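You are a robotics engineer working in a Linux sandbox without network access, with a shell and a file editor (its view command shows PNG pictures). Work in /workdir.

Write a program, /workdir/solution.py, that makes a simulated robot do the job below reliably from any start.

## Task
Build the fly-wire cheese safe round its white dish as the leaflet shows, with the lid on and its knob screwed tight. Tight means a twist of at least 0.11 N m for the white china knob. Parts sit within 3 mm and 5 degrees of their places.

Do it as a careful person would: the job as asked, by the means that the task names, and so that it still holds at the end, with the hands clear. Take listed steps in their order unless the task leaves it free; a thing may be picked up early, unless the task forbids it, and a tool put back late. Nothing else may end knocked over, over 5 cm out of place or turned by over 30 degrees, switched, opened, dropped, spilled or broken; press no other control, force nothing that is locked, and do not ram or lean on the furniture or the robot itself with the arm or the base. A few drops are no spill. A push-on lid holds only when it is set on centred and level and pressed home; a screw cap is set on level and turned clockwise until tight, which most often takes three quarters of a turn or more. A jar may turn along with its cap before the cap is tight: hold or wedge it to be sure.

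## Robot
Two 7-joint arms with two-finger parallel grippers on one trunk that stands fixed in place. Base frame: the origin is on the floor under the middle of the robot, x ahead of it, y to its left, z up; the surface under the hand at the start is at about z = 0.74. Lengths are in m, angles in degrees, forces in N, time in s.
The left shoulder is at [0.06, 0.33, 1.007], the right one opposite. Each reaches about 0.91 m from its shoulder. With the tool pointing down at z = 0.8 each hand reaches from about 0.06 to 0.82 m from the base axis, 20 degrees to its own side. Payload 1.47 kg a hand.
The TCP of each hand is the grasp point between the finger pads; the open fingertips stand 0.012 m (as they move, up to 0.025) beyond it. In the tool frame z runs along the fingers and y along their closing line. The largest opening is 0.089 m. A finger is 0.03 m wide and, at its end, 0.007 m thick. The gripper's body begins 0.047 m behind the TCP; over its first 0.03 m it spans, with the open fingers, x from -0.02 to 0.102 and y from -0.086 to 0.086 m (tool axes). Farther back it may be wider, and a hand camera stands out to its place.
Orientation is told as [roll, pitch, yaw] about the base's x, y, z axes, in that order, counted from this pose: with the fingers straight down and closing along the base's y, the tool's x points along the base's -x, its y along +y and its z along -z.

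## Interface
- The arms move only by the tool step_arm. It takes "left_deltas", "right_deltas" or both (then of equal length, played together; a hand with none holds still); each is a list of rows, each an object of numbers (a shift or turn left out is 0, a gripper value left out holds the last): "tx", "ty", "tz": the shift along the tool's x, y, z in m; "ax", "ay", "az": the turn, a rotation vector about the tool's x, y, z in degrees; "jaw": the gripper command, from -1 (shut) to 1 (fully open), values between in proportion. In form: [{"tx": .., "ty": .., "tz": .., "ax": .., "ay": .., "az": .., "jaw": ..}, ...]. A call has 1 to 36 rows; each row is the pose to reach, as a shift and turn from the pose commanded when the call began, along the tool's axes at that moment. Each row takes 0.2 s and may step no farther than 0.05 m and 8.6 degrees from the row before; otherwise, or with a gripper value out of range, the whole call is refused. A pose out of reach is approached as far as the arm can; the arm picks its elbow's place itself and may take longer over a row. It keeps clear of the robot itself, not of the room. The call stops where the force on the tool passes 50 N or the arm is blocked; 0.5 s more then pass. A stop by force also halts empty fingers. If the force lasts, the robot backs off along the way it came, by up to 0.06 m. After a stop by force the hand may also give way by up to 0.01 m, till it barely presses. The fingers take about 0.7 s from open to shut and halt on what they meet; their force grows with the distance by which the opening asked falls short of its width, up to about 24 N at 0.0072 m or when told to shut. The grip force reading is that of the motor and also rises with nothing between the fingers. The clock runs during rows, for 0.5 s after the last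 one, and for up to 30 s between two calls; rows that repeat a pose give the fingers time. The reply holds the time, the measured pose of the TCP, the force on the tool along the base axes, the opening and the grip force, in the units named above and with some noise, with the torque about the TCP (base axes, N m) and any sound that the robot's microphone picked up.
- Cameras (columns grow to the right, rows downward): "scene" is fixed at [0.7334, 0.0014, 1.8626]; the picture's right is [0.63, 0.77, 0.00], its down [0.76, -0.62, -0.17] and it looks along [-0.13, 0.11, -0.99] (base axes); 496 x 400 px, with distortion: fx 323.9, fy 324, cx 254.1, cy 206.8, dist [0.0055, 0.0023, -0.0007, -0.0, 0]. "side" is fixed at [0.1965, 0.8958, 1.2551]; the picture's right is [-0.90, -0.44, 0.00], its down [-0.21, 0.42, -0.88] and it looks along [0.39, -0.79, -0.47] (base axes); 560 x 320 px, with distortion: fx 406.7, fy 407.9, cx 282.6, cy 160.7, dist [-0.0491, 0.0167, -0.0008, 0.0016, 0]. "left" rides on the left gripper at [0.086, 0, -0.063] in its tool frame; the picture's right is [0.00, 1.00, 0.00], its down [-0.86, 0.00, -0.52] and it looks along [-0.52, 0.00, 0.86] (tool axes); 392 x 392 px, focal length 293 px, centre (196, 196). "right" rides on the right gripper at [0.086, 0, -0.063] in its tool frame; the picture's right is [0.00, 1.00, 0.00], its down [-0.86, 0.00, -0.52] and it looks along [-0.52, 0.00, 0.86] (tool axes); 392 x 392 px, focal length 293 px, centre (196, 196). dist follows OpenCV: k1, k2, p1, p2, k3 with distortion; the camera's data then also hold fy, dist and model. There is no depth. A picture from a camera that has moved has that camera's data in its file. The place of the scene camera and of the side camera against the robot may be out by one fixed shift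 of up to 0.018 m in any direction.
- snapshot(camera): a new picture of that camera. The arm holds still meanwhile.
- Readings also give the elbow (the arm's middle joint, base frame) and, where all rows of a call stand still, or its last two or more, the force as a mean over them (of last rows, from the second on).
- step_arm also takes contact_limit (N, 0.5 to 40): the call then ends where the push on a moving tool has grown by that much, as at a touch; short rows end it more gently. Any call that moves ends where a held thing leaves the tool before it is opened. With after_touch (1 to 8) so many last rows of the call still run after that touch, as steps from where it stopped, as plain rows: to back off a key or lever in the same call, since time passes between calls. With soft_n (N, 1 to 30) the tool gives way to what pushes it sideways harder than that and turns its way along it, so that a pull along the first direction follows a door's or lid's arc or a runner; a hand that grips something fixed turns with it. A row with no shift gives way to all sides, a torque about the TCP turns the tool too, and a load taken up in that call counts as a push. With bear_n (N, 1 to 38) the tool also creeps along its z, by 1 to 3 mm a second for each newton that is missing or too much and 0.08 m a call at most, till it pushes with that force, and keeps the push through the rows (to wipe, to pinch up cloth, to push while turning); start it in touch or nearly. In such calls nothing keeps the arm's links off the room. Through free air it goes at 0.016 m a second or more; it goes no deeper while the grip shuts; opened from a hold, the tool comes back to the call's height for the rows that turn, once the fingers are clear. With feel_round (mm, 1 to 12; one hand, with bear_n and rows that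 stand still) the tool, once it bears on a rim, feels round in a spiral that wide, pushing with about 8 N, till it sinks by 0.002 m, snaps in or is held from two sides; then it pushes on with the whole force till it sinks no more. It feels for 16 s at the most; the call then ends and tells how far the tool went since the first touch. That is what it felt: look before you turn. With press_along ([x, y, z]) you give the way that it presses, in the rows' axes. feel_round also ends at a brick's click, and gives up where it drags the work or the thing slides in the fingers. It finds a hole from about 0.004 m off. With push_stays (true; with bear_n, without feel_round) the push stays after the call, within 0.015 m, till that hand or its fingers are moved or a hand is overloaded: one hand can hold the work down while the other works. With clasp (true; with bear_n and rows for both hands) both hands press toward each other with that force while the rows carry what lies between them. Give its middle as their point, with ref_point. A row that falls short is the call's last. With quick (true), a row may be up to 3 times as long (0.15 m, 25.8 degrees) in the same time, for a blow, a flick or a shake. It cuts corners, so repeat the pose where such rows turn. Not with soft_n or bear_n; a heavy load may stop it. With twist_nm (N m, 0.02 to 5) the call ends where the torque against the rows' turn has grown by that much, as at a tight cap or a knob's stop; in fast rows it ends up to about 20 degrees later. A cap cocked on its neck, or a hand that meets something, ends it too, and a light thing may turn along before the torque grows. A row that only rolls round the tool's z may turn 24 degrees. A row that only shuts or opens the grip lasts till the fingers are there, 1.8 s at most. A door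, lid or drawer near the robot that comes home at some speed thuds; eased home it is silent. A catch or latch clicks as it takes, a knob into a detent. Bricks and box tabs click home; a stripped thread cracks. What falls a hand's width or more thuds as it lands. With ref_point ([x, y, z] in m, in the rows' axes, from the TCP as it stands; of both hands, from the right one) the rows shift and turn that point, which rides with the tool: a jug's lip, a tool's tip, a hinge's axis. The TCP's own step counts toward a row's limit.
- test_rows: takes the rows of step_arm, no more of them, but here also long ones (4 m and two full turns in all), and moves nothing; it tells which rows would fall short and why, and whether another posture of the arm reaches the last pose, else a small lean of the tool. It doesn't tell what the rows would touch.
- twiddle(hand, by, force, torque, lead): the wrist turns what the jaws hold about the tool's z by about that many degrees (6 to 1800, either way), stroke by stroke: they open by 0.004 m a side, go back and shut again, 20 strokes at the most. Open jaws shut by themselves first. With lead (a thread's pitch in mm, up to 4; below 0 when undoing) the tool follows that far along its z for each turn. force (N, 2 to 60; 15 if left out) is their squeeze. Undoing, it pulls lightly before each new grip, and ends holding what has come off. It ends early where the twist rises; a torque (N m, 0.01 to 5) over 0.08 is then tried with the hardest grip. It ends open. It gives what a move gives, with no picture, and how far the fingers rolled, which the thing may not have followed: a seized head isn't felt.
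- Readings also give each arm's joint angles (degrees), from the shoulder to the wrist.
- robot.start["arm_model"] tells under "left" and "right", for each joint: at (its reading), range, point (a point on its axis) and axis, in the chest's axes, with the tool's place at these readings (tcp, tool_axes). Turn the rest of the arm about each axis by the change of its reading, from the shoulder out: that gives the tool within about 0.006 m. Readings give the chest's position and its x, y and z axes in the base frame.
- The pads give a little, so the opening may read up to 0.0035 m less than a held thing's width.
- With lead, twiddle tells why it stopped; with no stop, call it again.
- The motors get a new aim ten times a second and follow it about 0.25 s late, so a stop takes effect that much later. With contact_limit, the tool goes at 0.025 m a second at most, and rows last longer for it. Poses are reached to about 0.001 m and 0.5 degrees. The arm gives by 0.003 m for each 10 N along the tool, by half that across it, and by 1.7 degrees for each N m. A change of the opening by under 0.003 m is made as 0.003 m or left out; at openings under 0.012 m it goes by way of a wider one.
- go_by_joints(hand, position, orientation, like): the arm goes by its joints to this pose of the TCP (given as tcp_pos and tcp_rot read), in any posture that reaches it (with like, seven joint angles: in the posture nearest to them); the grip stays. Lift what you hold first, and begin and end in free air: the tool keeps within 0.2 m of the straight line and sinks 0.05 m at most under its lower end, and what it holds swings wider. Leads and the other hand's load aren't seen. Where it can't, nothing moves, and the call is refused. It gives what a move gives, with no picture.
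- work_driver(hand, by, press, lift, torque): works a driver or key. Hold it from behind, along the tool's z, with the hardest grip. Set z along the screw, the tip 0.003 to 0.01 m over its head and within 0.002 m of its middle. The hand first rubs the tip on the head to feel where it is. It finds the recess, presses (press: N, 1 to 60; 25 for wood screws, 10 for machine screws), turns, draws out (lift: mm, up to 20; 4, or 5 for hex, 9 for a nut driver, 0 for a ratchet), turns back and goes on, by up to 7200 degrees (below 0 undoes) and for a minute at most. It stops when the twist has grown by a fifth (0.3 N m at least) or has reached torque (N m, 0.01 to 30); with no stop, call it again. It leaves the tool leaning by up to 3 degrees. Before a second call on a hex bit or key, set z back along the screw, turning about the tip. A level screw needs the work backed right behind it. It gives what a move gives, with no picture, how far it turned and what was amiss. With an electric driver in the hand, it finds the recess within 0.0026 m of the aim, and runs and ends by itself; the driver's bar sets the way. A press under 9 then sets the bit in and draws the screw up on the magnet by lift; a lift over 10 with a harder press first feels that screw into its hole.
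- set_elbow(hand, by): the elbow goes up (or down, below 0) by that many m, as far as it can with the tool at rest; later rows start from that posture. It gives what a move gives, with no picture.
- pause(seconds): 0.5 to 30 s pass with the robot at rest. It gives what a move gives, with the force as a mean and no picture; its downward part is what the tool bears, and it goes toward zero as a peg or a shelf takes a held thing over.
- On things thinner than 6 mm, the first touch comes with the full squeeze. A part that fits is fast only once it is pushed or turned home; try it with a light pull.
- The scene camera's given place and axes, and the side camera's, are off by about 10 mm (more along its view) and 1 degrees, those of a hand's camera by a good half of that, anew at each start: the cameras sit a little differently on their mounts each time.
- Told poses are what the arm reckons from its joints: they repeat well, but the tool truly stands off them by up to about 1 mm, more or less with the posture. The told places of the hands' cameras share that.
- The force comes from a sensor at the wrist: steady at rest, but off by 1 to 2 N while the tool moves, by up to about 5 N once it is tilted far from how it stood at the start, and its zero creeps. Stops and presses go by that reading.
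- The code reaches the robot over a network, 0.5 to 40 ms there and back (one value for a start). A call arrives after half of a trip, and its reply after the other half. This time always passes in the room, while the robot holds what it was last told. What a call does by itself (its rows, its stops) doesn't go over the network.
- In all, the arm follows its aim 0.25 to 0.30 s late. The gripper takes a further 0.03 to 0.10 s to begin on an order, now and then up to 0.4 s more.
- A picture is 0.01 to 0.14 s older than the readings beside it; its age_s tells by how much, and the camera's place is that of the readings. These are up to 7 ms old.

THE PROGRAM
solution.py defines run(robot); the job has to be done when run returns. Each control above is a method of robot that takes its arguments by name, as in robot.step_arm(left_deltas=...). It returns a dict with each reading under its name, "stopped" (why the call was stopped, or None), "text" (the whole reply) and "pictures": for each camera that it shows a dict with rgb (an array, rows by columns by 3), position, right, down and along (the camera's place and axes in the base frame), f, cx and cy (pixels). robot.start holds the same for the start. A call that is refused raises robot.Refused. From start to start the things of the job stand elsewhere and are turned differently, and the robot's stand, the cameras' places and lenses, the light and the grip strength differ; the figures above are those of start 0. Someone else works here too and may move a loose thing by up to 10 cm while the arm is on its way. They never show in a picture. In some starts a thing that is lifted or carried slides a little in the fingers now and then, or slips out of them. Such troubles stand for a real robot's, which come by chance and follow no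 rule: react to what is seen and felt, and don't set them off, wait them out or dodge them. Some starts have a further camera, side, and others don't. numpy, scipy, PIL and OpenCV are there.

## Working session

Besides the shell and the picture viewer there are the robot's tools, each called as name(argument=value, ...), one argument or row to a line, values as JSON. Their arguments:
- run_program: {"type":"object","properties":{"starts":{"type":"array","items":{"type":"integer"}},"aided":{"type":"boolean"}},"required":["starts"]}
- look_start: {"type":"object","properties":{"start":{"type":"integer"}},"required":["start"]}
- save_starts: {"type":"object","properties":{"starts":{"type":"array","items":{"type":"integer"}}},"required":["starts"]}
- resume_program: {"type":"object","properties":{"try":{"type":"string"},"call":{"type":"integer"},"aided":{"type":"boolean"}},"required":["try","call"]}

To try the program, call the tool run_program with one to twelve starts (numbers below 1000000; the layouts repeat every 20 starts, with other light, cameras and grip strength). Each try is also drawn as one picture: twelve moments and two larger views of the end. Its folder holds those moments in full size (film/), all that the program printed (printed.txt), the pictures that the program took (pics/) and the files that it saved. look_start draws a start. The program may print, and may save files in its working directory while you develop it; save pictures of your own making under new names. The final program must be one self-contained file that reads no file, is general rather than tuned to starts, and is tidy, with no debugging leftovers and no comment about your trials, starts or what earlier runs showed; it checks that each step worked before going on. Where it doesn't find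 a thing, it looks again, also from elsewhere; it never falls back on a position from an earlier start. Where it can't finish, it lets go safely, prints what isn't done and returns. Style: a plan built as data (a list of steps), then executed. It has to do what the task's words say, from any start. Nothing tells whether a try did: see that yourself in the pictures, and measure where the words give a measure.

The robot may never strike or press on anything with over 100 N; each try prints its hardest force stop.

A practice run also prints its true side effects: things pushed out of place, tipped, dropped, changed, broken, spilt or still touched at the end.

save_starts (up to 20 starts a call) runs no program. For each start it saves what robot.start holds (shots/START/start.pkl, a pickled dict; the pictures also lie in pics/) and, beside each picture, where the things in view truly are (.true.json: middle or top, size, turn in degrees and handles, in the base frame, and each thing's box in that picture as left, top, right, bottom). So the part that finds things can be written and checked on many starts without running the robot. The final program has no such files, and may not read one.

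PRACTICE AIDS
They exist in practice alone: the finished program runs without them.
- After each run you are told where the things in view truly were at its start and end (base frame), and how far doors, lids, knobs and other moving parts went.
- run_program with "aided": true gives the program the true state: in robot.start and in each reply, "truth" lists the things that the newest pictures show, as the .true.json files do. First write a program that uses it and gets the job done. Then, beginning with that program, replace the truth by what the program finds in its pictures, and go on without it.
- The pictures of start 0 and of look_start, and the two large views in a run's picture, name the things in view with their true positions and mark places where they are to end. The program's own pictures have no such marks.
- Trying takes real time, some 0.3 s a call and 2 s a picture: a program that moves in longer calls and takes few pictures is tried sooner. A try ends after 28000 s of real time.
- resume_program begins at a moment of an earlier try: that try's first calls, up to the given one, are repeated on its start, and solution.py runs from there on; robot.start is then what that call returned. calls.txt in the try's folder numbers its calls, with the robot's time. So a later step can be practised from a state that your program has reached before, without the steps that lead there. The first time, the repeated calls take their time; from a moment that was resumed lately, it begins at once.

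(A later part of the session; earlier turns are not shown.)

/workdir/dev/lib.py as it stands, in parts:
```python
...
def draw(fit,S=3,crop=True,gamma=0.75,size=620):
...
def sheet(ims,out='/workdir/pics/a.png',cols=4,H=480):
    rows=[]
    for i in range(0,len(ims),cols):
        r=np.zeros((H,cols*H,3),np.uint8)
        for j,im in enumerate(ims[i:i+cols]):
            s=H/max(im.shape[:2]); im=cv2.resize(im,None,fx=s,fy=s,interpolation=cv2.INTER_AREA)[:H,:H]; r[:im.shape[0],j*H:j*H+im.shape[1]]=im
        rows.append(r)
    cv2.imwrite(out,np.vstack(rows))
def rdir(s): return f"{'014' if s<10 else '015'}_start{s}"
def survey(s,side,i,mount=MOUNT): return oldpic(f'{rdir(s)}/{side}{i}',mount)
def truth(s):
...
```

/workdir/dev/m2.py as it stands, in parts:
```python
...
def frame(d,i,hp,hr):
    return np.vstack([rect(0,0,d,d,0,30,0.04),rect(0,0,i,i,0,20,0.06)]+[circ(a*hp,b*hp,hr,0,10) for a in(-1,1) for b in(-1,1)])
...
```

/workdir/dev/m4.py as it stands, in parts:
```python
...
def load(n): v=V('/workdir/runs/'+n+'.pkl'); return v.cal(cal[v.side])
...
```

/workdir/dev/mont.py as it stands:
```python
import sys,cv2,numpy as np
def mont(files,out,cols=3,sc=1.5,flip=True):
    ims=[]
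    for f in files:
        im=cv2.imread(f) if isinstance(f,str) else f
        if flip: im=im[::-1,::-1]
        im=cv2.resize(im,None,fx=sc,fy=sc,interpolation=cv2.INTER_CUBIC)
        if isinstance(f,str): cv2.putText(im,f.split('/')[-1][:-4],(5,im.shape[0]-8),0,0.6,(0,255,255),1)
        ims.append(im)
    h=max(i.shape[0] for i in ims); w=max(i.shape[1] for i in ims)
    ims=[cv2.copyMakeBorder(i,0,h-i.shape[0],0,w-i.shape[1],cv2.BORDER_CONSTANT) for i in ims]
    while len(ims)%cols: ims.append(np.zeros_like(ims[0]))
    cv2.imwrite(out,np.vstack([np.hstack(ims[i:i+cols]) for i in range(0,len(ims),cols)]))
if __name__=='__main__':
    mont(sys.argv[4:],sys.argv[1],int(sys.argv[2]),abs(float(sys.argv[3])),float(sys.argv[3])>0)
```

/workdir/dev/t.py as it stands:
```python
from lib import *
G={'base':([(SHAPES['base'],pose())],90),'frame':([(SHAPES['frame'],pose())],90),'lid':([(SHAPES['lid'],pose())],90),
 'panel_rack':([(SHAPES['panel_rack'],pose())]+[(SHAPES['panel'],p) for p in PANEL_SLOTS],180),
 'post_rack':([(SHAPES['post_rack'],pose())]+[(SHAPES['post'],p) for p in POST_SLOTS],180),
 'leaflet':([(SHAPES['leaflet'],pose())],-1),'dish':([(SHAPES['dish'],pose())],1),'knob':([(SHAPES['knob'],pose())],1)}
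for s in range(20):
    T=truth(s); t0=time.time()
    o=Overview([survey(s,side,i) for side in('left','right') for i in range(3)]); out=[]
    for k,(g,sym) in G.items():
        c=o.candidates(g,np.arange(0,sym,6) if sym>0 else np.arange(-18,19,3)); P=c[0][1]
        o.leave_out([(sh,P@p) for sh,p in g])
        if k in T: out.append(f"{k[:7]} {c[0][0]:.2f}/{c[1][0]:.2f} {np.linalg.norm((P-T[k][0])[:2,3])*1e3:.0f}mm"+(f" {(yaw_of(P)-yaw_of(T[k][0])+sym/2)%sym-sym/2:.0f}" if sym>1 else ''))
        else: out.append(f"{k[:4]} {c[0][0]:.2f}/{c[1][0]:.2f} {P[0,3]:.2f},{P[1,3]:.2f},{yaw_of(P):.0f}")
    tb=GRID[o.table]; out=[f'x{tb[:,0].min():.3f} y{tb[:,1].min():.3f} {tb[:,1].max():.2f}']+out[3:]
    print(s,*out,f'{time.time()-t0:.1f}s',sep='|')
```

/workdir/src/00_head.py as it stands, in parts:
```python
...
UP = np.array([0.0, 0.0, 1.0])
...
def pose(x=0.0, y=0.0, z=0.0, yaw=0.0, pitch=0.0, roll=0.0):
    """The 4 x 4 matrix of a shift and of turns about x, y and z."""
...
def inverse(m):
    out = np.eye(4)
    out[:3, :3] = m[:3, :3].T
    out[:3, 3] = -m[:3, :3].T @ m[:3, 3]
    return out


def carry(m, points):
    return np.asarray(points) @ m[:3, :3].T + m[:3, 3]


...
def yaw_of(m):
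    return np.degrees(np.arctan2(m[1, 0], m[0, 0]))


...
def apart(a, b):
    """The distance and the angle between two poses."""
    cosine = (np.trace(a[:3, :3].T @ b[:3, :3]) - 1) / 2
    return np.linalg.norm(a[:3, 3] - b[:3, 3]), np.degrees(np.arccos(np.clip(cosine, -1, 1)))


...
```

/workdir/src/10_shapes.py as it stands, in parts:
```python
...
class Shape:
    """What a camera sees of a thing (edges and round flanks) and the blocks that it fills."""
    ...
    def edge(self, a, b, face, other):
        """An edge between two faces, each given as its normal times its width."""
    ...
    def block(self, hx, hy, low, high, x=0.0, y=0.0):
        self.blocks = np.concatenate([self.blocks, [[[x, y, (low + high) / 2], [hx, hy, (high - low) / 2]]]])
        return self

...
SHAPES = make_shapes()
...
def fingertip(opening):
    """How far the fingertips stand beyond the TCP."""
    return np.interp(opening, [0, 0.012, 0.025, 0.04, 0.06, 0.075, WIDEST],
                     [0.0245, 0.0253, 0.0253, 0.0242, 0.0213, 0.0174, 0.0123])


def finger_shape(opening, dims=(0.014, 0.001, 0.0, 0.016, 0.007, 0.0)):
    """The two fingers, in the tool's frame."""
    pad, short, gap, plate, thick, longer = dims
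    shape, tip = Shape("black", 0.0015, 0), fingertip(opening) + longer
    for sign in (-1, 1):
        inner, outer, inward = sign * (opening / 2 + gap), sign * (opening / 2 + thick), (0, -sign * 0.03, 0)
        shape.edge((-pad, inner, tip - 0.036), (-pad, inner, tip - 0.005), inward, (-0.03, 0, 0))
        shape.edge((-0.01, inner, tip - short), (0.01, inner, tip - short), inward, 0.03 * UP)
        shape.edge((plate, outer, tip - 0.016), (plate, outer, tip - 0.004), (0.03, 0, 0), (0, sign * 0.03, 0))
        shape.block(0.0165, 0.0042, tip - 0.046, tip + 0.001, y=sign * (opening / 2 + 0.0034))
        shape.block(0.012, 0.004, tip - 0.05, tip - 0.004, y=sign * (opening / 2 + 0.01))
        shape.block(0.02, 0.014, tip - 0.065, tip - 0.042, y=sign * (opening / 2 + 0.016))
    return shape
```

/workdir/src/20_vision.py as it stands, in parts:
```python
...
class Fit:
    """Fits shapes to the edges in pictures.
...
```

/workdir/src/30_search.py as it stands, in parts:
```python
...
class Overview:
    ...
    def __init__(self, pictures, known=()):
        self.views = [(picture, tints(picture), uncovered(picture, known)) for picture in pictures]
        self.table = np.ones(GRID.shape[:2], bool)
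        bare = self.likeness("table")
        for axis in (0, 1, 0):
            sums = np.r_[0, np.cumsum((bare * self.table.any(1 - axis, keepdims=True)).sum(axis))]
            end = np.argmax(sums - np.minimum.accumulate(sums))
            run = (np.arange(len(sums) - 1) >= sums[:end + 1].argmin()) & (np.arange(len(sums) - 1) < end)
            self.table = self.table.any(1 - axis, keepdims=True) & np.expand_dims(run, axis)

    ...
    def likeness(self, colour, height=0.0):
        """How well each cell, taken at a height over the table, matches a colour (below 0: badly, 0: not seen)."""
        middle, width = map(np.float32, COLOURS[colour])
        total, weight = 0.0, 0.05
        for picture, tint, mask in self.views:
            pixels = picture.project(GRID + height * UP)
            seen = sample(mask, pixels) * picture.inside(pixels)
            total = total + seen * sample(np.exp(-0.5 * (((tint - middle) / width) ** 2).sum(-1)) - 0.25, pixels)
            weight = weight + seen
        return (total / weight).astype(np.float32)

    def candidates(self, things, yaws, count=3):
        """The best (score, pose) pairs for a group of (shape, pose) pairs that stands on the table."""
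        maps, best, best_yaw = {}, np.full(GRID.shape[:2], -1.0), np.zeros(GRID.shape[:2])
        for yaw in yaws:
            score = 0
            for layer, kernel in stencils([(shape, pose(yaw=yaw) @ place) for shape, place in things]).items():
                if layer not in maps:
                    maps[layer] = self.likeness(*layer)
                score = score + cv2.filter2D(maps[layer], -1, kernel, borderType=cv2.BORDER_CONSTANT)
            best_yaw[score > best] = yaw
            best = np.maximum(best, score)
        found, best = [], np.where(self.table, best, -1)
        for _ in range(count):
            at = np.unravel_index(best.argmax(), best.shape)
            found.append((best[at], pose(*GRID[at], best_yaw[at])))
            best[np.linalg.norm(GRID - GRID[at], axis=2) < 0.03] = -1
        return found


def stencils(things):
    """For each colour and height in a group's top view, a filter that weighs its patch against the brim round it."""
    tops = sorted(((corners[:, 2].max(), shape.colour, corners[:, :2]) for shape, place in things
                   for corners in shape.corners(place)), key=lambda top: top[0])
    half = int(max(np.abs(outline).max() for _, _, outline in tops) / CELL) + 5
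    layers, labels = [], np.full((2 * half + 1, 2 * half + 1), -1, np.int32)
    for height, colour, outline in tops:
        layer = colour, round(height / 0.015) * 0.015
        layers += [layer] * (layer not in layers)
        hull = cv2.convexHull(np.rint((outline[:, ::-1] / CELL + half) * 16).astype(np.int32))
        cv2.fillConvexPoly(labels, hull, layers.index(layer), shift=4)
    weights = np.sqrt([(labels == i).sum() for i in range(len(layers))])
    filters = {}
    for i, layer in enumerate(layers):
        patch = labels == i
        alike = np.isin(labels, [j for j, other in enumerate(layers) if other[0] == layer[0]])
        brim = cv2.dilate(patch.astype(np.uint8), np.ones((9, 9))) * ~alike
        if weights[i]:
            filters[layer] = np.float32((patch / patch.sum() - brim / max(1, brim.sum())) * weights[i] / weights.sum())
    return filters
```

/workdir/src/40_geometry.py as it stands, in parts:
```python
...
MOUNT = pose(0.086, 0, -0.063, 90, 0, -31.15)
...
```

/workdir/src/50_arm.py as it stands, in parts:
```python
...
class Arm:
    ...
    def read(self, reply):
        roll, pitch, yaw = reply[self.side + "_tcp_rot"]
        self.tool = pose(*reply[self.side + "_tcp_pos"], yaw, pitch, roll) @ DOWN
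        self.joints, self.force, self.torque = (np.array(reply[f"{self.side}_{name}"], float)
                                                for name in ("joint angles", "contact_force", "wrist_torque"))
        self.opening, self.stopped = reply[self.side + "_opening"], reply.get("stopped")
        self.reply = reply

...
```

```bash
cd /workdir; python3 - <<'EOF'
s=open('src/30_search.py').read()
s=s.replace('''bare = self.likeness("table")
''','''bare = self.likeness("table") - 0.25
''')
s=s.replace('matches a colour (below 0: badly, 0: not seen)."""','matches a colour; 0 where it was not seen."""')
s=s.replace(''' ** 2).sum(-1)) - 0.25, pixels)''',''' ** 2).sum(-1)), pixels)''')
s=s.replace('''            for layer, kernel in stencils([(shape, pose(yaw=yaw) @ place) for shape, place in things]).items():
                if layer not in maps:
                    maps[layer] = self.likeness(*layer)
                score = score + cv2.filter2D(maps[layer], -1, kernel, borderType=cv2.BORDER_CONSTANT)
''','''            for layer, kernel in stencils([(shape, pose(yaw=yaw) @ place) for shape, place in things]).items():
                if layer not in maps:
                    maps[layer] = self.likeness(*layer)
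                score = score + cv2.filter2D(maps[layer], -1, kernel, borderType=cv2.BORDER_CONSTANT)
''')
s=s.replace('''    weights = np.sqrt([(labels == i).sum() for i in range(len(layers))])
    filters = {}
    for i, layer in enumerate(layers):
        patch = labels == i
        alike = np.isin(labels, [j for j, other in enumerate(layers) if other[0] == layer[0]])
        brim = cv2.dilate(patch.astype(np.uint8), np.ones((9, 9))) * ~alike
        if weights[i]:
            filters[layer] = np.float32((patch / patch.sum() - brim / max(1, brim.sum())) * weights[i] / weights.sum())
    return filters
''','''    filters, total = {}, 0.0
    for i, layer in enumerate(layers):
        patch = labels == i
        alike = np.isin(labels, [j for j, other in enumerate(layers) if other[0] == layer[0]])
        brim = cv2.dilate(patch.astype(np.uint8), np.ones((9, 9))) * ~alike
        if brim.any():
            weight = min(patch.sum(), brim.sum()) ** 0.7
            filters[layer], total = (patch / patch.sum() - brim / brim.sum()) * weight, total + weight
    brim = cv2.dilate((labels >= 0).astype(np.uint8), np.ones((9, 9))) * (labels < 0)
    filters["table", 0.0] = 0.3 * total * brim / brim.sum()
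    return {layer: np.float32(kernel / total) for layer, kernel in filters.items()}
''')
open('src/30_search.py','w').write(s)
EOF
cd dev; python3 t.py
```

```text
0|x0.386 y-0.484 0.57|panel_r 0.38/0.35 5mm 2|post_ra 0.54/0.44 4mm 1|leaf 0.31/0.31 0.61,0.33,-6|dish 0.58/0.44 488mm|knob 0.59/0.53 4mm|3.9s
1|x0.386 y-0.528 0.54|panel_r 0.56/0.40 1mm -1|post_ra 0.60/0.53 2mm -1|leaf 0.32/0.30 0.81,0.05,-9|dish 0.77/0.53 4mm|knob 0.74/0.42 2mm|3.7s
2|x0.290 y-0.576 0.49|panel_r 0.56/0.43 4mm -1|post_ra 0.60/0.48 1mm 1|leaf 0.34/0.31 0.76,0.02,-3|dish 0.46/0.39 7mm|knob 0.72/0.36 8mm|3.6s
3|x0.394 y-0.576 0.48|panel_r 0.46/0.36 8mm 0|post_ra 0.45/0.34 3mm 3|leaf 0.31/0.30 0.63,-0.20,0|dish 0.47/0.43 513mm|knob 0.74/0.60 7mm|3.7s
4|x0.190 y-0.640 0.39|panel_r 0.60/0.44 1mm -2|post_ra 0.54/0.43 3mm -3|leaf 0.43/0.39 0.63,-0.10,-12|dish 0.52/0.38 8mm|knob 0.75/0.42 2mm|3.7s
5|x0.382 y-0.584 0.49|panel_r 0.42/0.36 10mm 0|post_ra 0.48/0.41 4mm 3|leaf 0.30/0.29 0.62,-0.17,-15|dish 0.68/0.52 6mm|knob 0.60/0.56 309mm|3.6s
6|x0.338 y-0.584 0.48|panel_r 0.43/0.33 3mm -2|post_ra 0.45/0.39 3mm 0|leaf 0.31/0.29 0.79,0.04,0|dish 0.38/0.35 14mm|knob 0.70/0.37 3mm|3.6s
7|x0.386 y-0.576 0.48|panel_r 0.48/0.35 9mm 0|post_ra 0.52/0.44 4mm 0|leaf 0.29/0.29 0.60,0.06,0|dish 0.80/0.48 4mm|knob 0.70/0.66 371mm|3.7s
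8|x0.386 y-0.628 0.44|panel_r 0.58/0.44 2mm -3|post_ra 0.62/0.47 1mm -2|leaf 0.30/0.30 0.59,0.17,9|dish 0.53/0.48 507mm|knob 0.71/0.60 6mm|3.7s
9|x0.390 y-0.628 0.44|panel_r 0.47/0.39 5mm 0|post_ra 0.51/0.43 5mm -1|leaf 0.26/0.26 0.59,0.02,0|dish 0.71/0.49 1mm|knob 0.86/0.59 4mm|3.7s
10|x0.390 y-0.572 0.49|panel_r 0.33/0.33 197mm -1|post_ra 0.32/0.28 120mm -1|leaf 0.28/0.27 0.59,-0.27,0|dish 0.62/0.47 9mm|knob 0.55/0.51 310mm|3.7s
11|x0.438 y-0.528 0.54|panel_r 0.37/0.35 7mm -1|post_ra 0.60/0.50 3mm 3|leaf 0.28/0.27 0.63,0.33,-12|dish 0.57/0.53 524mm|knob 0.73/0.64 424mm|3.6s
12|x0.386 y-0.632 0.44|panel_r 0.57/0.43 4mm -1|post_ra 0.59/0.48 5mm -2|leaf 0.33/0.31 0.60,0.20,0|dish 0.55/0.39 432mm|knob 0.84/0.54 3mm|4.0s
13|x0.434 y-0.584 0.49|panel_r 0.39/0.33 4mm 4|post_ra 0.54/0.44 3mm -1|leaf 0.26/0.26 0.47,0.26,-6|dish 0.62/0.53 570mm|knob 0.73/0.65 10mm|3.8s
14|x0.382 y-0.480 0.59|panel_r 0.47/0.41 4mm 1|post_ra 0.67/0.55 4mm 3|leaf 0.30/0.30 0.43,0.37,-6|dish 0.52/0.48 772mm|knob 0.83/0.64 2mm|3.6s
15|x0.438 y-0.488 0.59|panel_r 0.43/0.37 5mm -2|post_ra 0.69/0.56 2mm 2|leaf 0.27/0.26 0.46,0.36,0|dish 0.74/0.66 10mm|knob 0.77/0.72 4mm|3.5s
16|x0.438 y-0.580 0.49|panel_r 0.43/0.34 3mm 1|post_ra 0.55/0.44 4mm -3|leaf 0.29/0.28 0.60,0.26,0|dish 0.60/0.56 595mm|knob 0.85/0.64 4mm|3.5s
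17|x0.386 y-0.620 0.44|panel_r 0.47/0.36 6mm 1|post_ra 0.55/0.44 4mm -2|leaf 0.28/0.28 0.45,-0.32,6|dish 0.79/0.56 8mm|knob 0.65/0.63 375mm|3.5s
18|x0.438 y-0.524 0.55|panel_r 0.34/0.31 6mm 2|post_ra 0.52/0.42 3mm 2|leaf 0.29/0.28 0.60,0.32,0|dish 0.65/0.50 542mm|knob 0.82/0.67 7mm|3.6s
19|x0.330 y-0.480 0.59|panel_r 0.43/0.39 4mm 3|post_ra 0.45/0.34 5mm 6|leaf 0.29/0.28 0.60,0.05,0|dish 0.70/0.53 12mm|knob 0.68/0.48 98mm|3.5s
```

```bash
cd /workdir; python3 - <<'EOF'
s=open('src/30_search.py').read()
s=s.replace('''    brim = cv2.dilate((labels >= 0).astype(np.uint8), np.ones((9, 9))) * (labels < 0)
    filters["table", 0.0] = 0.3 * total * brim / brim.sum()
''','').replace("weight = min(patch.sum(), brim.sum()) ** 0.7","weight = min(patch.sum(), brim.sum())")
open('src/30_search.py','w').write(s)
EOF
cd dev; python3 t.py | cut -d'|' -f1-9
```

```text
0|x0.386 y-0.484 0.57|panel_r 0.19/0.16 6mm 2|post_ra 0.33/0.23 4mm 1|leaf 0.13/0.13 0.60,0.08,0|dish 0.53/0.32 10mm|knob 0.57/0.52 289mm|2.9s
1|x0.386 y-0.528 0.54|panel_r 0.37/0.25 1mm -1|post_ra 0.39/0.31 2mm -1|leaf 0.17/0.13 0.81,0.05,-9|dish 0.53/0.29 4mm|knob 0.47/0.22 2mm|2.9s
2|x0.290 y-0.576 0.49|panel_r 0.40/0.28 4mm -1|post_ra 0.43/0.30 1mm 1|leaf 0.19/0.16 0.77,0.02,-3|dish 0.30/0.23 7mm|knob 0.48/0.10 8mm|2.8s
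3|x0.394 y-0.576 0.48|panel_r 0.27/0.19 8mm 0|post_ra 0.28/0.22 3mm 3|leaf 0.15/0.12 0.60,-0.02,0|dish 0.22/0.19 9mm|knob 0.48/0.30 7mm|2.8s
4|x0.190 y-0.640 0.39|panel_r 0.43/0.29 1mm -2|post_ra 0.40/0.27 3mm 3|leaf 0.27/0.26 0.63,-0.10,-12|dish 0.38/0.23 8mm|knob 0.51/0.15 2mm|2.8s
5|x0.382 y-0.584 0.49|panel_r 0.25/0.20 10mm 0|post_ra 0.31/0.23 4mm 3|leaf 0.13/0.12 0.60,-0.02,0|dish 0.47/0.27 6mm|knob 0.52/0.32 5mm|2.9s
6|x0.338 y-0.584 0.48|panel_r 0.26/0.18 3mm -2|post_ra 0.27/0.24 6mm 0|leaf 0.15/0.13 0.81,0.05,-3|dish 0.22/0.16 14mm|knob 0.45/0.12 3mm|3.0s
7|x0.386 y-0.576 0.48|panel_r 0.31/0.20 9mm 0|post_ra 0.32/0.24 6mm 0|leaf 0.14/0.12 0.83,0.05,6|dish 0.59/0.27 4mm|knob 0.41/0.12 6mm|3.0s
8|x0.386 y-0.628 0.44|panel_r 0.37/0.24 2mm -3|post_ra 0.42/0.29 1mm -2|leaf 0.16/0.11 0.84,-0.04,-3|dish 0.38/0.23 7mm|knob 0.46/0.16 6mm|2.9s
9|x0.390 y-0.628 0.44|panel_r 0.28/0.21 5mm 0|post_ra 0.32/0.23 5mm -1|leaf 0.15/0.12 0.85,-0.14,-3|dish 0.47/0.23 1mm|knob 0.60/0.11 4mm|2.9s
10|x0.390 y-0.572 0.49|panel_r 0.17/0.15 8mm -1|post_ra 0.34/0.23 5mm -1|leaf 0.14/0.11 0.82,-0.06,6|dish 0.41/0.25 9mm|knob 0.47/0.14 9mm|2.9s
11|x0.438 y-0.528 0.54|panel_r 0.18/0.15 7mm -1|post_ra 0.40/0.29 3mm 3|leaf 0.08/0.07 0.60,0.27,0|dish 0.44/0.35 524mm|knob 0.59/0.54 465mm|2.9s
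12|x0.386 y-0.632 0.44|panel_r 0.37/0.25 4mm -1|post_ra 0.38/0.27 5mm -2|leaf 0.14/0.11 0.86,0.00,0|dish 0.54/0.27 1mm|knob 0.56/0.14 3mm|2.9s
13|x0.434 y-0.584 0.49|panel_r 0.18/0.13 4mm 4|post_ra 0.33/0.24 3mm -1|leaf 0.08/0.08 0.60,0.27,0|dish 0.50/0.36 575mm|knob 0.61/0.52 590mm|2.8s
14|x0.382 y-0.480 0.59|panel_r 0.26/0.21 4mm 1|post_ra 0.47/0.33 1mm -3|leaf 0.13/0.12 0.86,-0.02,3|dish 0.51/0.32 4mm|knob 0.57/0.11 2mm|2.8s
15|x0.438 y-0.488 0.59|panel_r 0.21/0.16 5mm -2|post_ra 0.48/0.33 2mm 2|leaf 0.09/0.09 0.60,0.08,0|dish 0.57/0.42 6mm|knob 0.60/0.54 445mm|2.9s
16|x0.438 y-0.580 0.49|panel_r 0.25/0.16 3mm 1|post_ra 0.35/0.25 4mm -3|leaf 0.10/0.09 0.60,-0.02,0|dish 0.36/0.29 8mm|knob 0.58/0.41 4mm|2.9s
17|x0.386 y-0.620 0.44|panel_r 0.28/0.20 3mm 1|post_ra 0.34/0.24 4mm -2|leaf 0.13/0.10 0.86,-0.06,0|dish 0.55/0.25 8mm|knob 0.44/0.23 11mm|2.8s
18|x0.438 y-0.524 0.55|panel_r 0.15/0.14 6mm 2|post_ra 0.32/0.22 3mm 2|leaf 0.10/0.09 0.60,0.02,0|dish 0.49/0.32 1mm|knob 0.56/0.46 7mm|2.8s
19|x0.330 y-0.480 0.59|panel_r 0.24/0.22 4mm 3|post_ra 0.28/0.19 5mm 6|leaf 0.11/0.11 0.60,0.05,0|dish 0.49/0.48 642mm|knob 0.60/0.39 105mm|2.8s
```

```bash
cd /workdir; python3 - <<'EOF'
s=open('src/30_search.py').read()
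s=s.replace("        if brim.any():\n","        if brim.any() and layer[1] < 0.2:\n")
open('src/30_search.py','w').write(s)
s=open('src/10_shapes.py').read()
s=s.replace("dims=(0.014, 0.001, 0.0, 0.016, 0.007, 0.0)","dims=(0.0143, 0.003, 0.0, 0.016, 0.0068, 0.0)")
open('src/10_shapes.py','w').write(s)
EOF
cd dev; cat > c2.py <<'EOF'
from lib import *
def finger_mount(pics):
    best=None
    for z in (0,-0.008,0.008):
        m0=MOUNT@pose(0,0,z); F={id(p):finger_shape(p.opening) for p in pics}
        f=Fit(lambda x:[(p,p.tool@m0@pose(*x),F[id(p)],p.tool) for p in pics],[.003,.003,.005,.4,.4,.4])
        if best is None or f.support>best[0].support+0.01: best=f,m0@pose(*f.x)
    return best
if __name__=='__main__':
    M={}
    for s in range(20):
        for side in('left','right'):
            t0=time.time(); f,m=finger_mount([survey(s,side,0)]); M[s,side]=m
            d=inverse(MOUNT)@m
            print(s,side,f'{f.support:.2f}',f.count,(d[:3,3]*1e3).round(1),Rotation.from_matrix(d[:3,:3]).as_rotvec(degrees=True).round(2),f'{time.time()-t0:.1f}',end=' | ' if side=='left' else '\n')
    pickle.dump(M,open('fm.pkl','wb'))
EOF
python3 c2.py; sed -i "s/survey(s,side,i) for side/survey(s,side,i,FM[s,side]) for side/; s/^for s in range(20):/FM=pickle.load(open('fm.pkl','rb'))\nfor s in range(20):/" t.py; python3 t.py
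```

```text
0 left 1.00 70 [-2.6 -1.  -6.8] [ 0.15 -0.22 -0.37] 0.1 | 0 right 1.00 73 [-5.   2.9 -3.6] [-0.26 -0.25 -0.15] 0.1
1 left 1.00 66 [-1.4  5.2  6.9] [0.07 0.22 0.23] 0.1 | 1 right 1.00 68 [-1.   2.7  2.5] [-0.05 -0.    0.14] 0.1
2 left 0.99 74 [ 2.   2.2 -5. ] [-0.38 -0.07 -0.08] 0.1 | 2 right 1.00 62 [-1.4 -2.6  0.8] [-0.   -0.16 -0.63] 0.1
3 left 0.97 76 [  7.2   1.  -14.9] [-0.17  0.17 -0.43] 0.1 | 3 right 1.00 76 [  1.    1.6 -14. ] [-0.36 -0.01  0.15] 0.1
4 left 0.99 70 [ 1.3  0.4 -3.3] [-0.29  0.01 -0.08] 0.1 | 4 right 1.00 59 [-2.8 -3.   4.4] [ 0.01 -0.11 -0.29] 0.1
5 left 0.94 71 [2.  6.4 3.5] [-0.37  0.29  0.65] 0.1 | 5 right 1.00 57 [-2.2 -3.7  5.7] [ 0.05 -0.24 -0.38] 0.1
6 left 1.00 67 [-0.8 -2.  -4.7] [ 0.13 -0.25 -0.23] 0.1 | 6 right 0.99 76 [ 4.9  4.7 -6.8] [-0.46 -0.24 -0.51] 0.1
7 left 1.00 56 [-1.7 -3.5  5.8] [ 0.14 -0.16 -0.18] 0.1 | 7 right 1.00 76 [  4.5   5.3 -14.8] [-0.34  0.09 -0.42] 0.1
8 left 1.00 62 [-4.7 -2.9  0.6] [-0.05 -0.01  0.05] 0.1 | 8 right 0.89 56 [ 0.8 -6.1  2.1] [ 0.13  0.02 -0.02] 0.1
9 left 1.00 76 [  3.    4.3 -13. ] [-0.25  0.1  -0.13] 0.1 | 9 right 1.00 60 [ 4.8 -3.8  1. ] [-0.05  0.08  0.02] 0.1
10 left 1.00 74 [-5.4  4.3 -3.4] [-0.16 -0.25  0.33] 0.1 | 10 right 1.00 70 [-1.3 -1.4 -7.8] [-0.08  0.01 -0.15] 0.1
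11 left 1.00 74 [ 4.1  3.7 -4.1] [-0.37  0.18  0.16] 0.1 | 11 right 1.00 76 [-4.2  4.5 -9.1] [-0.38  0.17  0.24] 0.1
12 left 1.00 66 [-1.2  0.3  1.8] [-0.08  0.09 -0.02] 0.1 | 12 right 1.00 55 [ 4.3 -2.9  5.9] [-0.02  0.27  0.36] 0.1
13 left 0.99 68 [ 1.1 -0.8 -3.9] [ 0.06  0.18 -0.4 ] 0.1 | 13 right 1.00 54 [-7.7 -5.   2.3] [ 0.16 -0.19  0.29] 0.1
14 left 0.98 52 [-1.3  2.8 13.6] [-0.01 -0.18 -0.29] 0.1 | 14 right 1.00 66 [1.8 2.1 3.2] [ 0.03  0.01 -0.11] 0.1
15 left 1.00 71 [0.7 5.3 2.1] [-0.18 -0.08 -0.47] 0.1 | 15 right 0.98 55 [-7.2  0.8  6.4] [-0.05 -0.24  0.13] 0.1
16 left 0.96 74 [ 2.8 -0.7 -9.9] [-0.34  0.22 -0.25] 0.1 | 16 right 1.00 68 [-1.2  1.7  0.9] [-0.   -0.15  0.1 ] 0.1
17 left 0.94 73 [  5.   -2.9 -13.4] [-0.05 -0.06 -0.71] 0.1 | 17 right 1.00 60 [ 2.  -3.9  0.2] [ 0.19  0.15 -0.08] 0.1
18 left 1.00 72 [ 4.9  2.9 -1.5] [-0.25  0.44 -0.04] 0.1 | 18 right 1.00 75 [ 0.8  1.3 -9.5] [-0.    0.14 -0.21] 0.1
19 left 1.00 61 [ 0.1 -4.3 -1.5] [0.12 0.44 1.08] 0.1 | 19 right 1.00 64 [-3.  -1.5  0.2] [-0.09 -0.3   0.07] 0.1
0|x0.390 y-0.480 0.58|panel_r 0.29/0.22 1mm 2|post_ra 0.39/0.28 1mm 1|leaf 0.24/0.18 0.85,0.11,-3|dish 0.55/0.27 6mm|knob 0.51/0.39 4mm|2.7s
1|x0.386 y-0.524 0.54|panel_r 0.31/0.21 3mm -1|post_ra 0.36/0.29 2mm -1|leaf 0.25/0.22 0.80,0.05,-9|dish 0.52/0.29 2mm|knob 0.39/0.21 6mm|2.5s
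2|x0.286 y-0.576 0.48|panel_r 0.44/0.30 2mm -1|post_ra 0.47/0.32 4mm 1|leaf 0.31/0.24 0.76,0.01,0|dish 0.32/0.23 2mm|knob 0.51/0.11 3mm|2.4s
3|x0.390 y-0.580 0.48|panel_r 0.39/0.26 3mm 0|post_ra 0.36/0.29 4mm 3|leaf 0.21/0.18 0.87,-0.09,0|dish 0.25/0.20 6mm|knob 0.56/0.33 1mm|2.5s
4|x0.186 y-0.636 0.39|panel_r 0.45/0.29 1mm -2|post_ra 0.41/0.29 6mm -3|leaf 0.34/0.24 0.64,-0.11,-6|dish 0.39/0.25 4mm|knob 0.52/0.14 2mm|2.5s
5|x0.386 y-0.580 0.48|panel_r 0.36/0.24 2mm 0|post_ra 0.35/0.26 4mm 3|leaf 0.23/0.17 0.86,-0.07,-3|dish 0.58/0.29 1mm|knob 0.57/0.13 4mm|2.4s
6|x0.338 y-0.580 0.48|panel_r 0.31/0.20 1mm -2|post_ra 0.34/0.27 6mm 0|leaf 0.27/0.22 0.81,0.05,-3|dish 0.23/0.17 8mm|knob 0.58/0.12 4mm|2.5s
7|x0.386 y-0.576 0.48|panel_r 0.42/0.28 3mm 0|post_ra 0.44/0.32 1mm 0|leaf 0.24/0.18 0.83,0.06,6|dish 0.63/0.30 2mm|knob 0.52/0.12 7mm|2.5s
8|x0.390 y-0.632 0.44|panel_r 0.40/0.26 4mm -3|post_ra 0.44/0.33 1mm -2|leaf 0.24/0.18 0.85,-0.04,-3|dish 0.38/0.21 7mm|knob 0.51/0.14 1mm|2.5s
9|x0.390 y-0.632 0.44|panel_r 0.34/0.28 1mm 0|post_ra 0.39/0.31 5mm -1|leaf 0.22/0.17 0.85,-0.14,-3|dish 0.51/0.27 1mm|knob 0.61/0.11 2mm|2.5s
10|x0.390 y-0.576 0.49|panel_r 0.33/0.21 1mm -1|post_ra 0.48/0.32 3mm -1|leaf 0.22/0.17 0.83,-0.06,6|dish 0.53/0.30 1mm|knob 0.46/0.13 7mm|2.6s
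11|x0.438 y-0.528 0.54|panel_r 0.33/0.22 2mm -1|post_ra 0.48/0.34 3mm -3|leaf 0.13/0.11 0.90,0.00,0|dish 0.57/0.26 3mm|knob 0.52/0.12 3mm|2.6s
12|x0.390 y-0.632 0.44|panel_r 0.36/0.24 4mm -1|post_ra 0.41/0.29 1mm -2|leaf 0.21/0.17 0.86,0.00,0|dish 0.54/0.27 1mm|knob 0.60/0.13 3mm|2.5s
13|x0.438 y-0.580 0.49|panel_r 0.28/0.20 5mm -2|post_ra 0.43/0.31 5mm -1|leaf 0.15/0.11 0.91,-0.03,0|dish 0.44/0.24 2mm|knob 0.61/0.10 4mm|2.5s
14|x0.386 y-0.480 0.58|panel_r 0.27/0.20 2mm 1|post_ra 0.47/0.33 4mm 3|leaf 0.20/0.15 0.86,-0.02,3|dish 0.51/0.30 5mm|knob 0.57/0.10 4mm|2.5s
15|x0.438 y-0.480 0.59|panel_r 0.29/0.20 2mm -2|post_ra 0.55/0.37 4mm 2|leaf 0.17/0.14 0.89,0.08,0|dish 0.60/0.30 2mm|knob 0.62/0.14 4mm|2.6s
16|x0.438 y-0.580 0.49|panel_r 0.31/0.21 1mm 1|post_ra 0.46/0.33 1mm -3|leaf 0.16/0.13 0.89,-0.08,0|dish 0.45/0.23 2mm|knob 0.57/0.14 4mm|2.7s
17|x0.386 y-0.624 0.44|panel_r 0.35/0.27 3mm 1|post_ra 0.42/0.30 2mm -2|leaf 0.21/0.15 0.87,-0.06,0|dish 0.57/0.30 4mm|knob 0.58/0.23 8mm|2.7s
18|x0.438 y-0.528 0.54|panel_r 0.29/0.22 2mm 2|post_ra 0.44/0.30 3mm 2|leaf 0.18/0.15 0.90,-0.02,-3|dish 0.58/0.27 3mm|knob 0.57/0.11 3mm|2.7s
19|x0.338 y-0.480 0.58|panel_r 0.35/0.28 3mm -3|post_ra 0.36/0.24 5mm 0|leaf 0.24/0.18 0.82,0.04,0|dish 0.52/0.28 3mm|knob 0.56/0.13 3mm|2.7s
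```

```bash
cd /workdir/dev; cat > c3.py <<'EOF'
from lib import *
import os
FM=pickle.load(open('fm.pkl','rb'))
def parts(w):
    full=finger_shape(w); out=[]
    tip=fingertip(w)
    for sign in(-1,1):
        for k in range(3):
            sh=Shape('black',0.0015,0); e=full.edges; p=e[:,0]
            kind=np.where(np.abs(e[:,1,0])>0.9,1,np.where(p[:,0]<0,0,2))
            sh.edges=e[(kind==k)&(np.sign(p[:,1])==sign)]; sh.blocks=full.blocks[:1]*0; out.append((sh,sign,k))
    return out
def bundle(s,side,views=range(6),free=True,things=('base','frame','lid')):
    T=truth(s); m0=FM[s,side]; pics=[survey(s,side,i,m0) for i in views if os.path.exists(f'/workdir/runs/{rdir(s)}/{side}{i}.pkl')]
    P={}
    for k in things:
        if k not in T: continue
        f=Fit(lambda x:[(p,p.camera,SHAPES[k],T[k][0]@pose(x[0],x[1],0,x[2])) for p in pics],[.002,.002,1]); P[k]=T[k][0]@pose(f.x[0],f.x[1],0,f.x[2])
    def things_rows(x):
        m=m0@pose(*x[:6]); return [(p,p.tool@m,SHAPES[k],P[k]@pose(x[6+3*j],x[7+3*j],0,x[8+3*j])) for j,k in enumerate(P) for p in pics]
    f=Fit(things_rows,[.003,.003,.003,.5,.5,.5]+[.003,.003,1]*len(P))
    m1=m0@pose(*f.x[:6]); P={k:P[k]@pose(f.x[6+3*j],f.x[7+3*j],0,f.x[8+3*j]) for j,k in enumerate(P)}
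    return f,m1,P,pics
if __name__=='__main__':
    R={}
    for s in range(20):
        line=[]
        for side in('left','right'):
            t0=time.time(); f,m,P,pics=bundle(s,side); R[s,side]=m,P,f.support
            d=inverse(FM[s,side])@m
            line.append(f"{f.support:.2f} {f.count} {(d[:3,3]*1e3).round(1)} {Rotation.from_matrix(d[:3,:3]).as_rotvec(degrees=True).round(2)} b{((P['base']-truth(s)['base'][0])[:2,3]*1e3).round(1)} {yaw_of(P['base']):.2f}")
        print(s,*line,f'{time.time()-t0:.1f}',sep=' | ')
    pickle.dump(R,open('bundle.pkl','wb')); print(f.error[:9])
EOF
python3 c3.py
```

```text
0 | 1.00 1640 [ 0.1  1.1 -0.1] [ 0.73 -0.07  0.03] b[0.1 0.8] 145.84 | 0.98 2226 [-0.4 -0.8  0.6] [ 0.07  0.09 -0.09] b[0.1 0.6] 145.87 | 0.8
1 | 0.99 1658 [-0.5 -0.5  0.4] [ 0.48  0.24 -0.14] b[0.5 0.7] -89.39 | 0.99 2414 [ 0.3 -0.1  0.4] [ 0.77 -0.01  0.11] b[0.8 0.1] -89.55 | 0.8
2 | 1.00 1939 [ 1.  -1.2  0.7] [-0.14 -0.29  0.07] b[0.3 0.6] -89.10 | 0.97 2940 [-0.9  0.4  0.3] [ 0.28  0.34 -0.08] b[0.2 0.3] -89.17 | 0.8
3 | 0.96 2164 [ 0.4 -0.5  0.4] [ 0.37 -0.07  0.06] b[-0.3 -0.6] -101.75 | 0.96 2948 [-2.  -1.5  0.1] [-0.22  0.27 -0.41] b[-0.2  0.1] -101.64 | 0.8
4 | 0.99 1336 [-0.3 -1.5  0.9] [-0.42 -0.01 -0.06] b[-0.1 -0.4] -122.83 | 0.98 2215 [-0.4 -1.9  0.4] [-0.19  0.29 -0.14] b[ 0.3 -0.6] -122.88 | 0.7
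5 | 0.99 1810 [ 0.4 -0.3  1.6] [0.17 0.03 0.01] b[-0.4 -1.6] 85.27 | 0.97 2814 [-0.4 -1.1  0.9] [-0.15  0.07 -0.04] b[-0.   0.4] 85.34 | 0.8
6 | 0.99 1358 [0.5 0.2 0. ] [ 0.74 -0.2  -0.05] b[-0.3 -0.2] -88.93 | 0.96 2421 [ 0.7 -1.2  0.8] [-0.14 -0.34  0.24] b[-0.2 -0.1] -89.13 | 0.7
7 | 0.98 1332 [ 0.2 -0.8  1.1] [ 0.1  -0.18  0.04] b[ 0.9 -0.2] -91.85 | 0.98 2197 [-0.3  0.1 -0.1] [ 0.42  0.16 -0.02] b[ 0.3 -0.5] -91.96 | 0.7
8 | 0.94 1668 [-1.1 -2.   0.4] [-0.44  0.22  0.01] b[0.9 0.1] 11.83 | 0.97 2855 [-0.3 -2.1  0.6] [-0.36 -0.06 -0.1 ] b[-0.   0.6] 12.02 | 0.8
9 | 0.96 1864 [-1.  -0.5  0.7] [0.33 0.2  0.06] b[ 0.3 -0.6] -83.70 | 0.97 2647 [ 0.5 -1.6  1.3] [-0.35 -0.32  0.07] b[-0.2 -0.5] -83.62 | 0.7
10 | 0.95 1731 [-1.  -0.9  0.8] [-0.15  0.01  0.15] b[-0.2 -0.5] 100.14 | 0.96 2922 [-1.5 -0.7  0.3] [ 0.39  0.42 -0.11] b[-0.3  0.1] 100.21 | 0.8
11 | 0.97 2219 [ 0.7 -1.6  2.2] [-0.32 -0.3   0.15] b[ 0.5 -0.2] -89.60 | 0.97 2800 [-1.  -0.3  0.5] [ 0.34  0.35 -0.17] b[-0.  1.] -89.65 | 0.8
12 | 0.98 947 [-0.2 -1.1 -0.3] [ 0.19  0.27 -0.03] b[-0.3 -0.3] 85.06 | 0.98 2613 [ 1.3 -1.3  1.9] [-0.22 -0.33  0.18] b[ 0.8 -0.3] 85.09 | 0.8
13 | 0.97 1708 [-1.1 -0.7 -0.1] [ 0.23  0.27 -0.09] b[-1.1  0.4] -91.71 | 0.93 2571 [-0.6 -0.6 -0.6] [0.09 0.35 0.05] b[-0.9 -0.8] -91.83 | 0.8
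14 | 1.00 2116 [ 0.4 -0.7  0.8] [ 0.25  0.04 -0.11] b[ 0. -1.] -91.62 | 0.97 2791 [ 0.5 -0.4  0.5] [ 0.19 -0.17  0.07] b[ 0.4 -0. ] -91.62 | 0.8
15 | 0.94 1870 [ 0.2 -0.1  0.6] [-0.01 -0.02  0.02] b[-1.3 -0.4] 103.70 | 0.97 1796 [-0.1 -1.1  0.7] [ 0.06  0.2  -0.02] b[-0.3  0. ] 103.68 | 0.6
16 | 0.98 1982 [ 0.8 -2.9 -1.3] [-0.62  0.16 -0.13] b[-1.4 -0.4] 177.48 | 0.99 2671 [ 0.6 -0.2  0.3] [ 0.35 -0.17  0.17] b[-0.1 -0. ] 177.41 | 0.8
17 | 0.98 859 [ 0.7 -1.1  1.2] [-0.27 -0.18  0.06] b[-0.3 -0.6] 95.29 | 0.98 2281 [-0.3 -0.4  0.5] [ 0.51  0.2  -0.  ] b[0.1 0.1] 95.27 | 0.7
18 | 0.99 2020 [-0.4  0.2  0.7] [ 0.43  0.25 -0.13] b[0.9 0.3] -89.41 | 0.98 2665 [-0.1 -0.1  0.9] [ 0.21  0.15 -0.1 ] b[0.5 0. ] -89.43 | 0.8
19 | 0.96 2653 [-1.6 -0.   0.1] [ 0.34  0.21 -0.09] b[0.1 0.6] 88.93 | 0.97 2571 [ 0.7 -0.9  0.4] [-0.06 -0.34  0.14] b[0.2 0.1] 88.93 | 0.7
[0.0001 0.0001 0.0001 0.0171 0.019  0.0174 0.     0.     0.0315]
```

```bash
cd /workdir/dev; cat > c4.py <<'EOF'
from c3 import *
R=pickle.load(open('bundle.pkl','rb')); rows=[]
# linear least squares over all hands: shared dims, per-hand translation
A=[];B=[];keys=list(R)
for n,(s,side) in enumerate(keys):
    m=R[s,side][0]
    pics=[survey(s,side,i,m) for i in (0,3,4,5) if os.path.exists(f'/workdir/runs/{rdir(s)}/{side}{i}.pkl')]
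    if len(pics)<4: continue
    PP=[parts(p.opening) for p in pics]
    def lay(x):
        out=[]
        for j,(p,pp) in enumerate(zip(pics,PP)):
            for sh,sign,k in pp:
                d=[(-x[3],sign*x[4],0),(0,sign*x[4],x[7+j]),(x[5],sign*x[6],0)][k]
                out.append((p,p.tool@pose(*x[:3])@m,sh,p.tool@pose(*d)))
        return out
    f=Fit(lay,[.0007]*3+[.001,.0005,.001,.0005]+[.001]*4); rows.append(np.r_[f.x*1e3,f.support])
rows=np.array(rows); print('t(3) pad gap plate thick tip(.0887 .05 .03 .012) support'); print(np.median(rows,0).round(2)); print(rows.std(0).round(2)); print([p.opening for p in pics])
ims=draw(f,S=4); sheet(ims)
EOF
python3 c4.py
```

```text
t(3) pad gap plate thick tip(.0887 .05 .03 .012) support
[-0.21  0.01 -0.62 -0.13 -0.01  0.29  0.06  0.43  0.59  0.29 -0.16  0.99]
[0.26 0.46 0.32 0.27 0.04 0.27 0.07 0.21 0.23 0.18 0.22 0.02]
[0.0888, 0.0501, 0.03, 0.012]
```

View /workdir/pics/a.png

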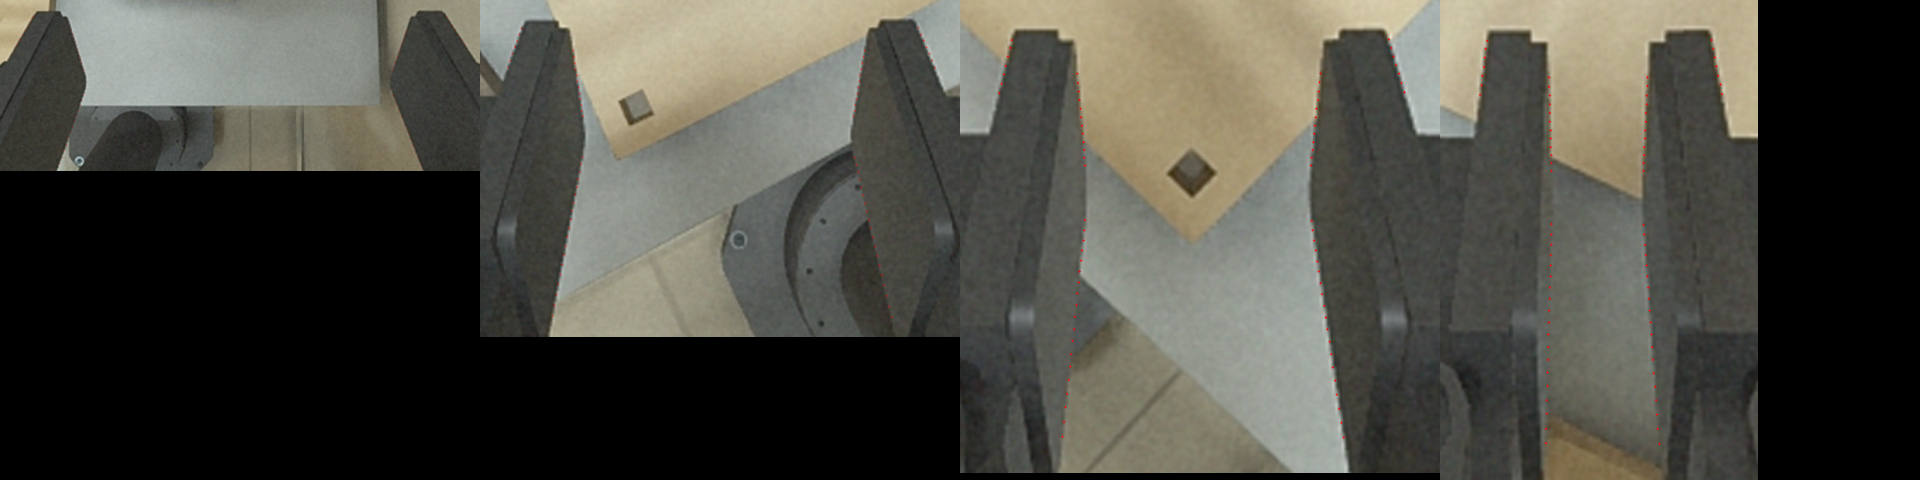

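```bash
cd /workdir/dev; sed -i 's/\[.0007\]\*3+/[.00001]*3+/; s/^ims=draw.*//' c4.py; python3 c4.py
```

```text
t(3) pad gap plate thick tip(.0887 .05 .03 .012) support
[-0.   -0.   -0.   -0.39 -0.06  0.26  0.12  0.77  0.77  0.6   0.1   0.77]
[0.   0.01 0.   0.59 0.42 0.62 0.46 0.52 0.56 0.47 0.53 0.19]
[0.0888, 0.0501, 0.03, 0.012]
```

```bash
cd /workdir; python3 - <<'EOF'
s=open('src/10_shapes.py').read()
i=s.index('def finger_shape')
s=s[:i]+'''def finger_shape(opening):
    """The two fingers, in the tool's frame."""
    shape, tip, half = Shape("black", 0.0015, 0), fingertip(opening), opening / 2
    for sign in (-1, 1):
        inner, outer, inward = sign * half, sign * (half + 0.0069), (0, -sign * 0.03, 0)
        shape.edge((-0.014, inner, tip - 0.036), (-0.014, inner, tip - 0.005), inward, (-0.03, 0, 0))
        shape.edge((-0.01, inner, tip - 0.002), (0.01, inner, tip - 0.002), inward, 0.03 * UP)
        shape.edge((0.0165, outer, tip - 0.016), (0.0165, outer, tip - 0.004), (0.03, 0, 0), (0, sign * 0.03, 0))
        shape.block(0.0168, 0.0042, tip - 0.046, tip + 0.002, y=sign * (half + 0.0034))
        shape.block(0.012, 0.004, tip - 0.05, tip - 0.004, y=sign * (half + 0.01))
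        shape.block(0.02, 0.014, tip - 0.065, tip - 0.042, y=sign * (half + 0.016))
    return shape
'''
open('src/10_shapes.py','w').write(s)
EOF
cd dev; python3 c2.py >/dev/null; cat > c5.py <<'EOF'
from c3 import *
def joint(s,side,views,things=('base','frame','lid')):
    T=truth(s); m0=FM[s,side]; pics=[survey(s,side,i,m0) for i in views if os.path.exists(f'/workdir/runs/{rdir(s)}/{side}{i}.pkl')]
    P={k:T[k][0] for k in things if k in T}; F={id(p):finger_shape(p.opening) for p in pics}
    def rows(x):
        m=m0@pose(*x[:6]); return [(p,p.tool@m,SHAPES[k],P[k]@pose(x[6+3*j],x[7+3*j],0,x[8+3*j])) for j,k in enumerate(P) for p in pics]+[(p,p.tool@m,F[id(p)],p.tool) for p in pics]
    f=Fit(rows,[.001,.001,.001,.4,.4,.4]+[.003,.003,2]*len(P))
    return m0@pose(*f.x[:6]),f
R={};D=[]
for s in range(20):
    for side in('left','right'):
        a,fa=joint(s,side,range(3)); b,fb=joint(s,side,range(6)); R[s,side]=b
        pt=np.array([0,0,.12]); d=carry(a@inverse(b),pt)-pt; D.append(np.r_[d*1e3,apart(a,b)[1],fa.support,fb.support,min(v for v,n in fb.shares[-3:])])
D=np.array(D); print(D.mean(0),D.std(0),np.abs(D).max(0),D.min(0),sep='\n'); pickle.dump(R,open('joint.pkl','wb'))
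EOF
python3 c5.py
```

```text
[-0.0151  0.0097 -0.0008  0.0704  0.9791  0.9726  0.9475]
[0.0967 0.1268 0.1553 0.0595 0.0103 0.0175 0.0516]
[0.2808 0.498  0.662  0.3515 0.9978 0.997  1.    ]
[-0.2808 -0.1938 -0.662   0.0066  0.9576  0.9177  0.752 ]
```

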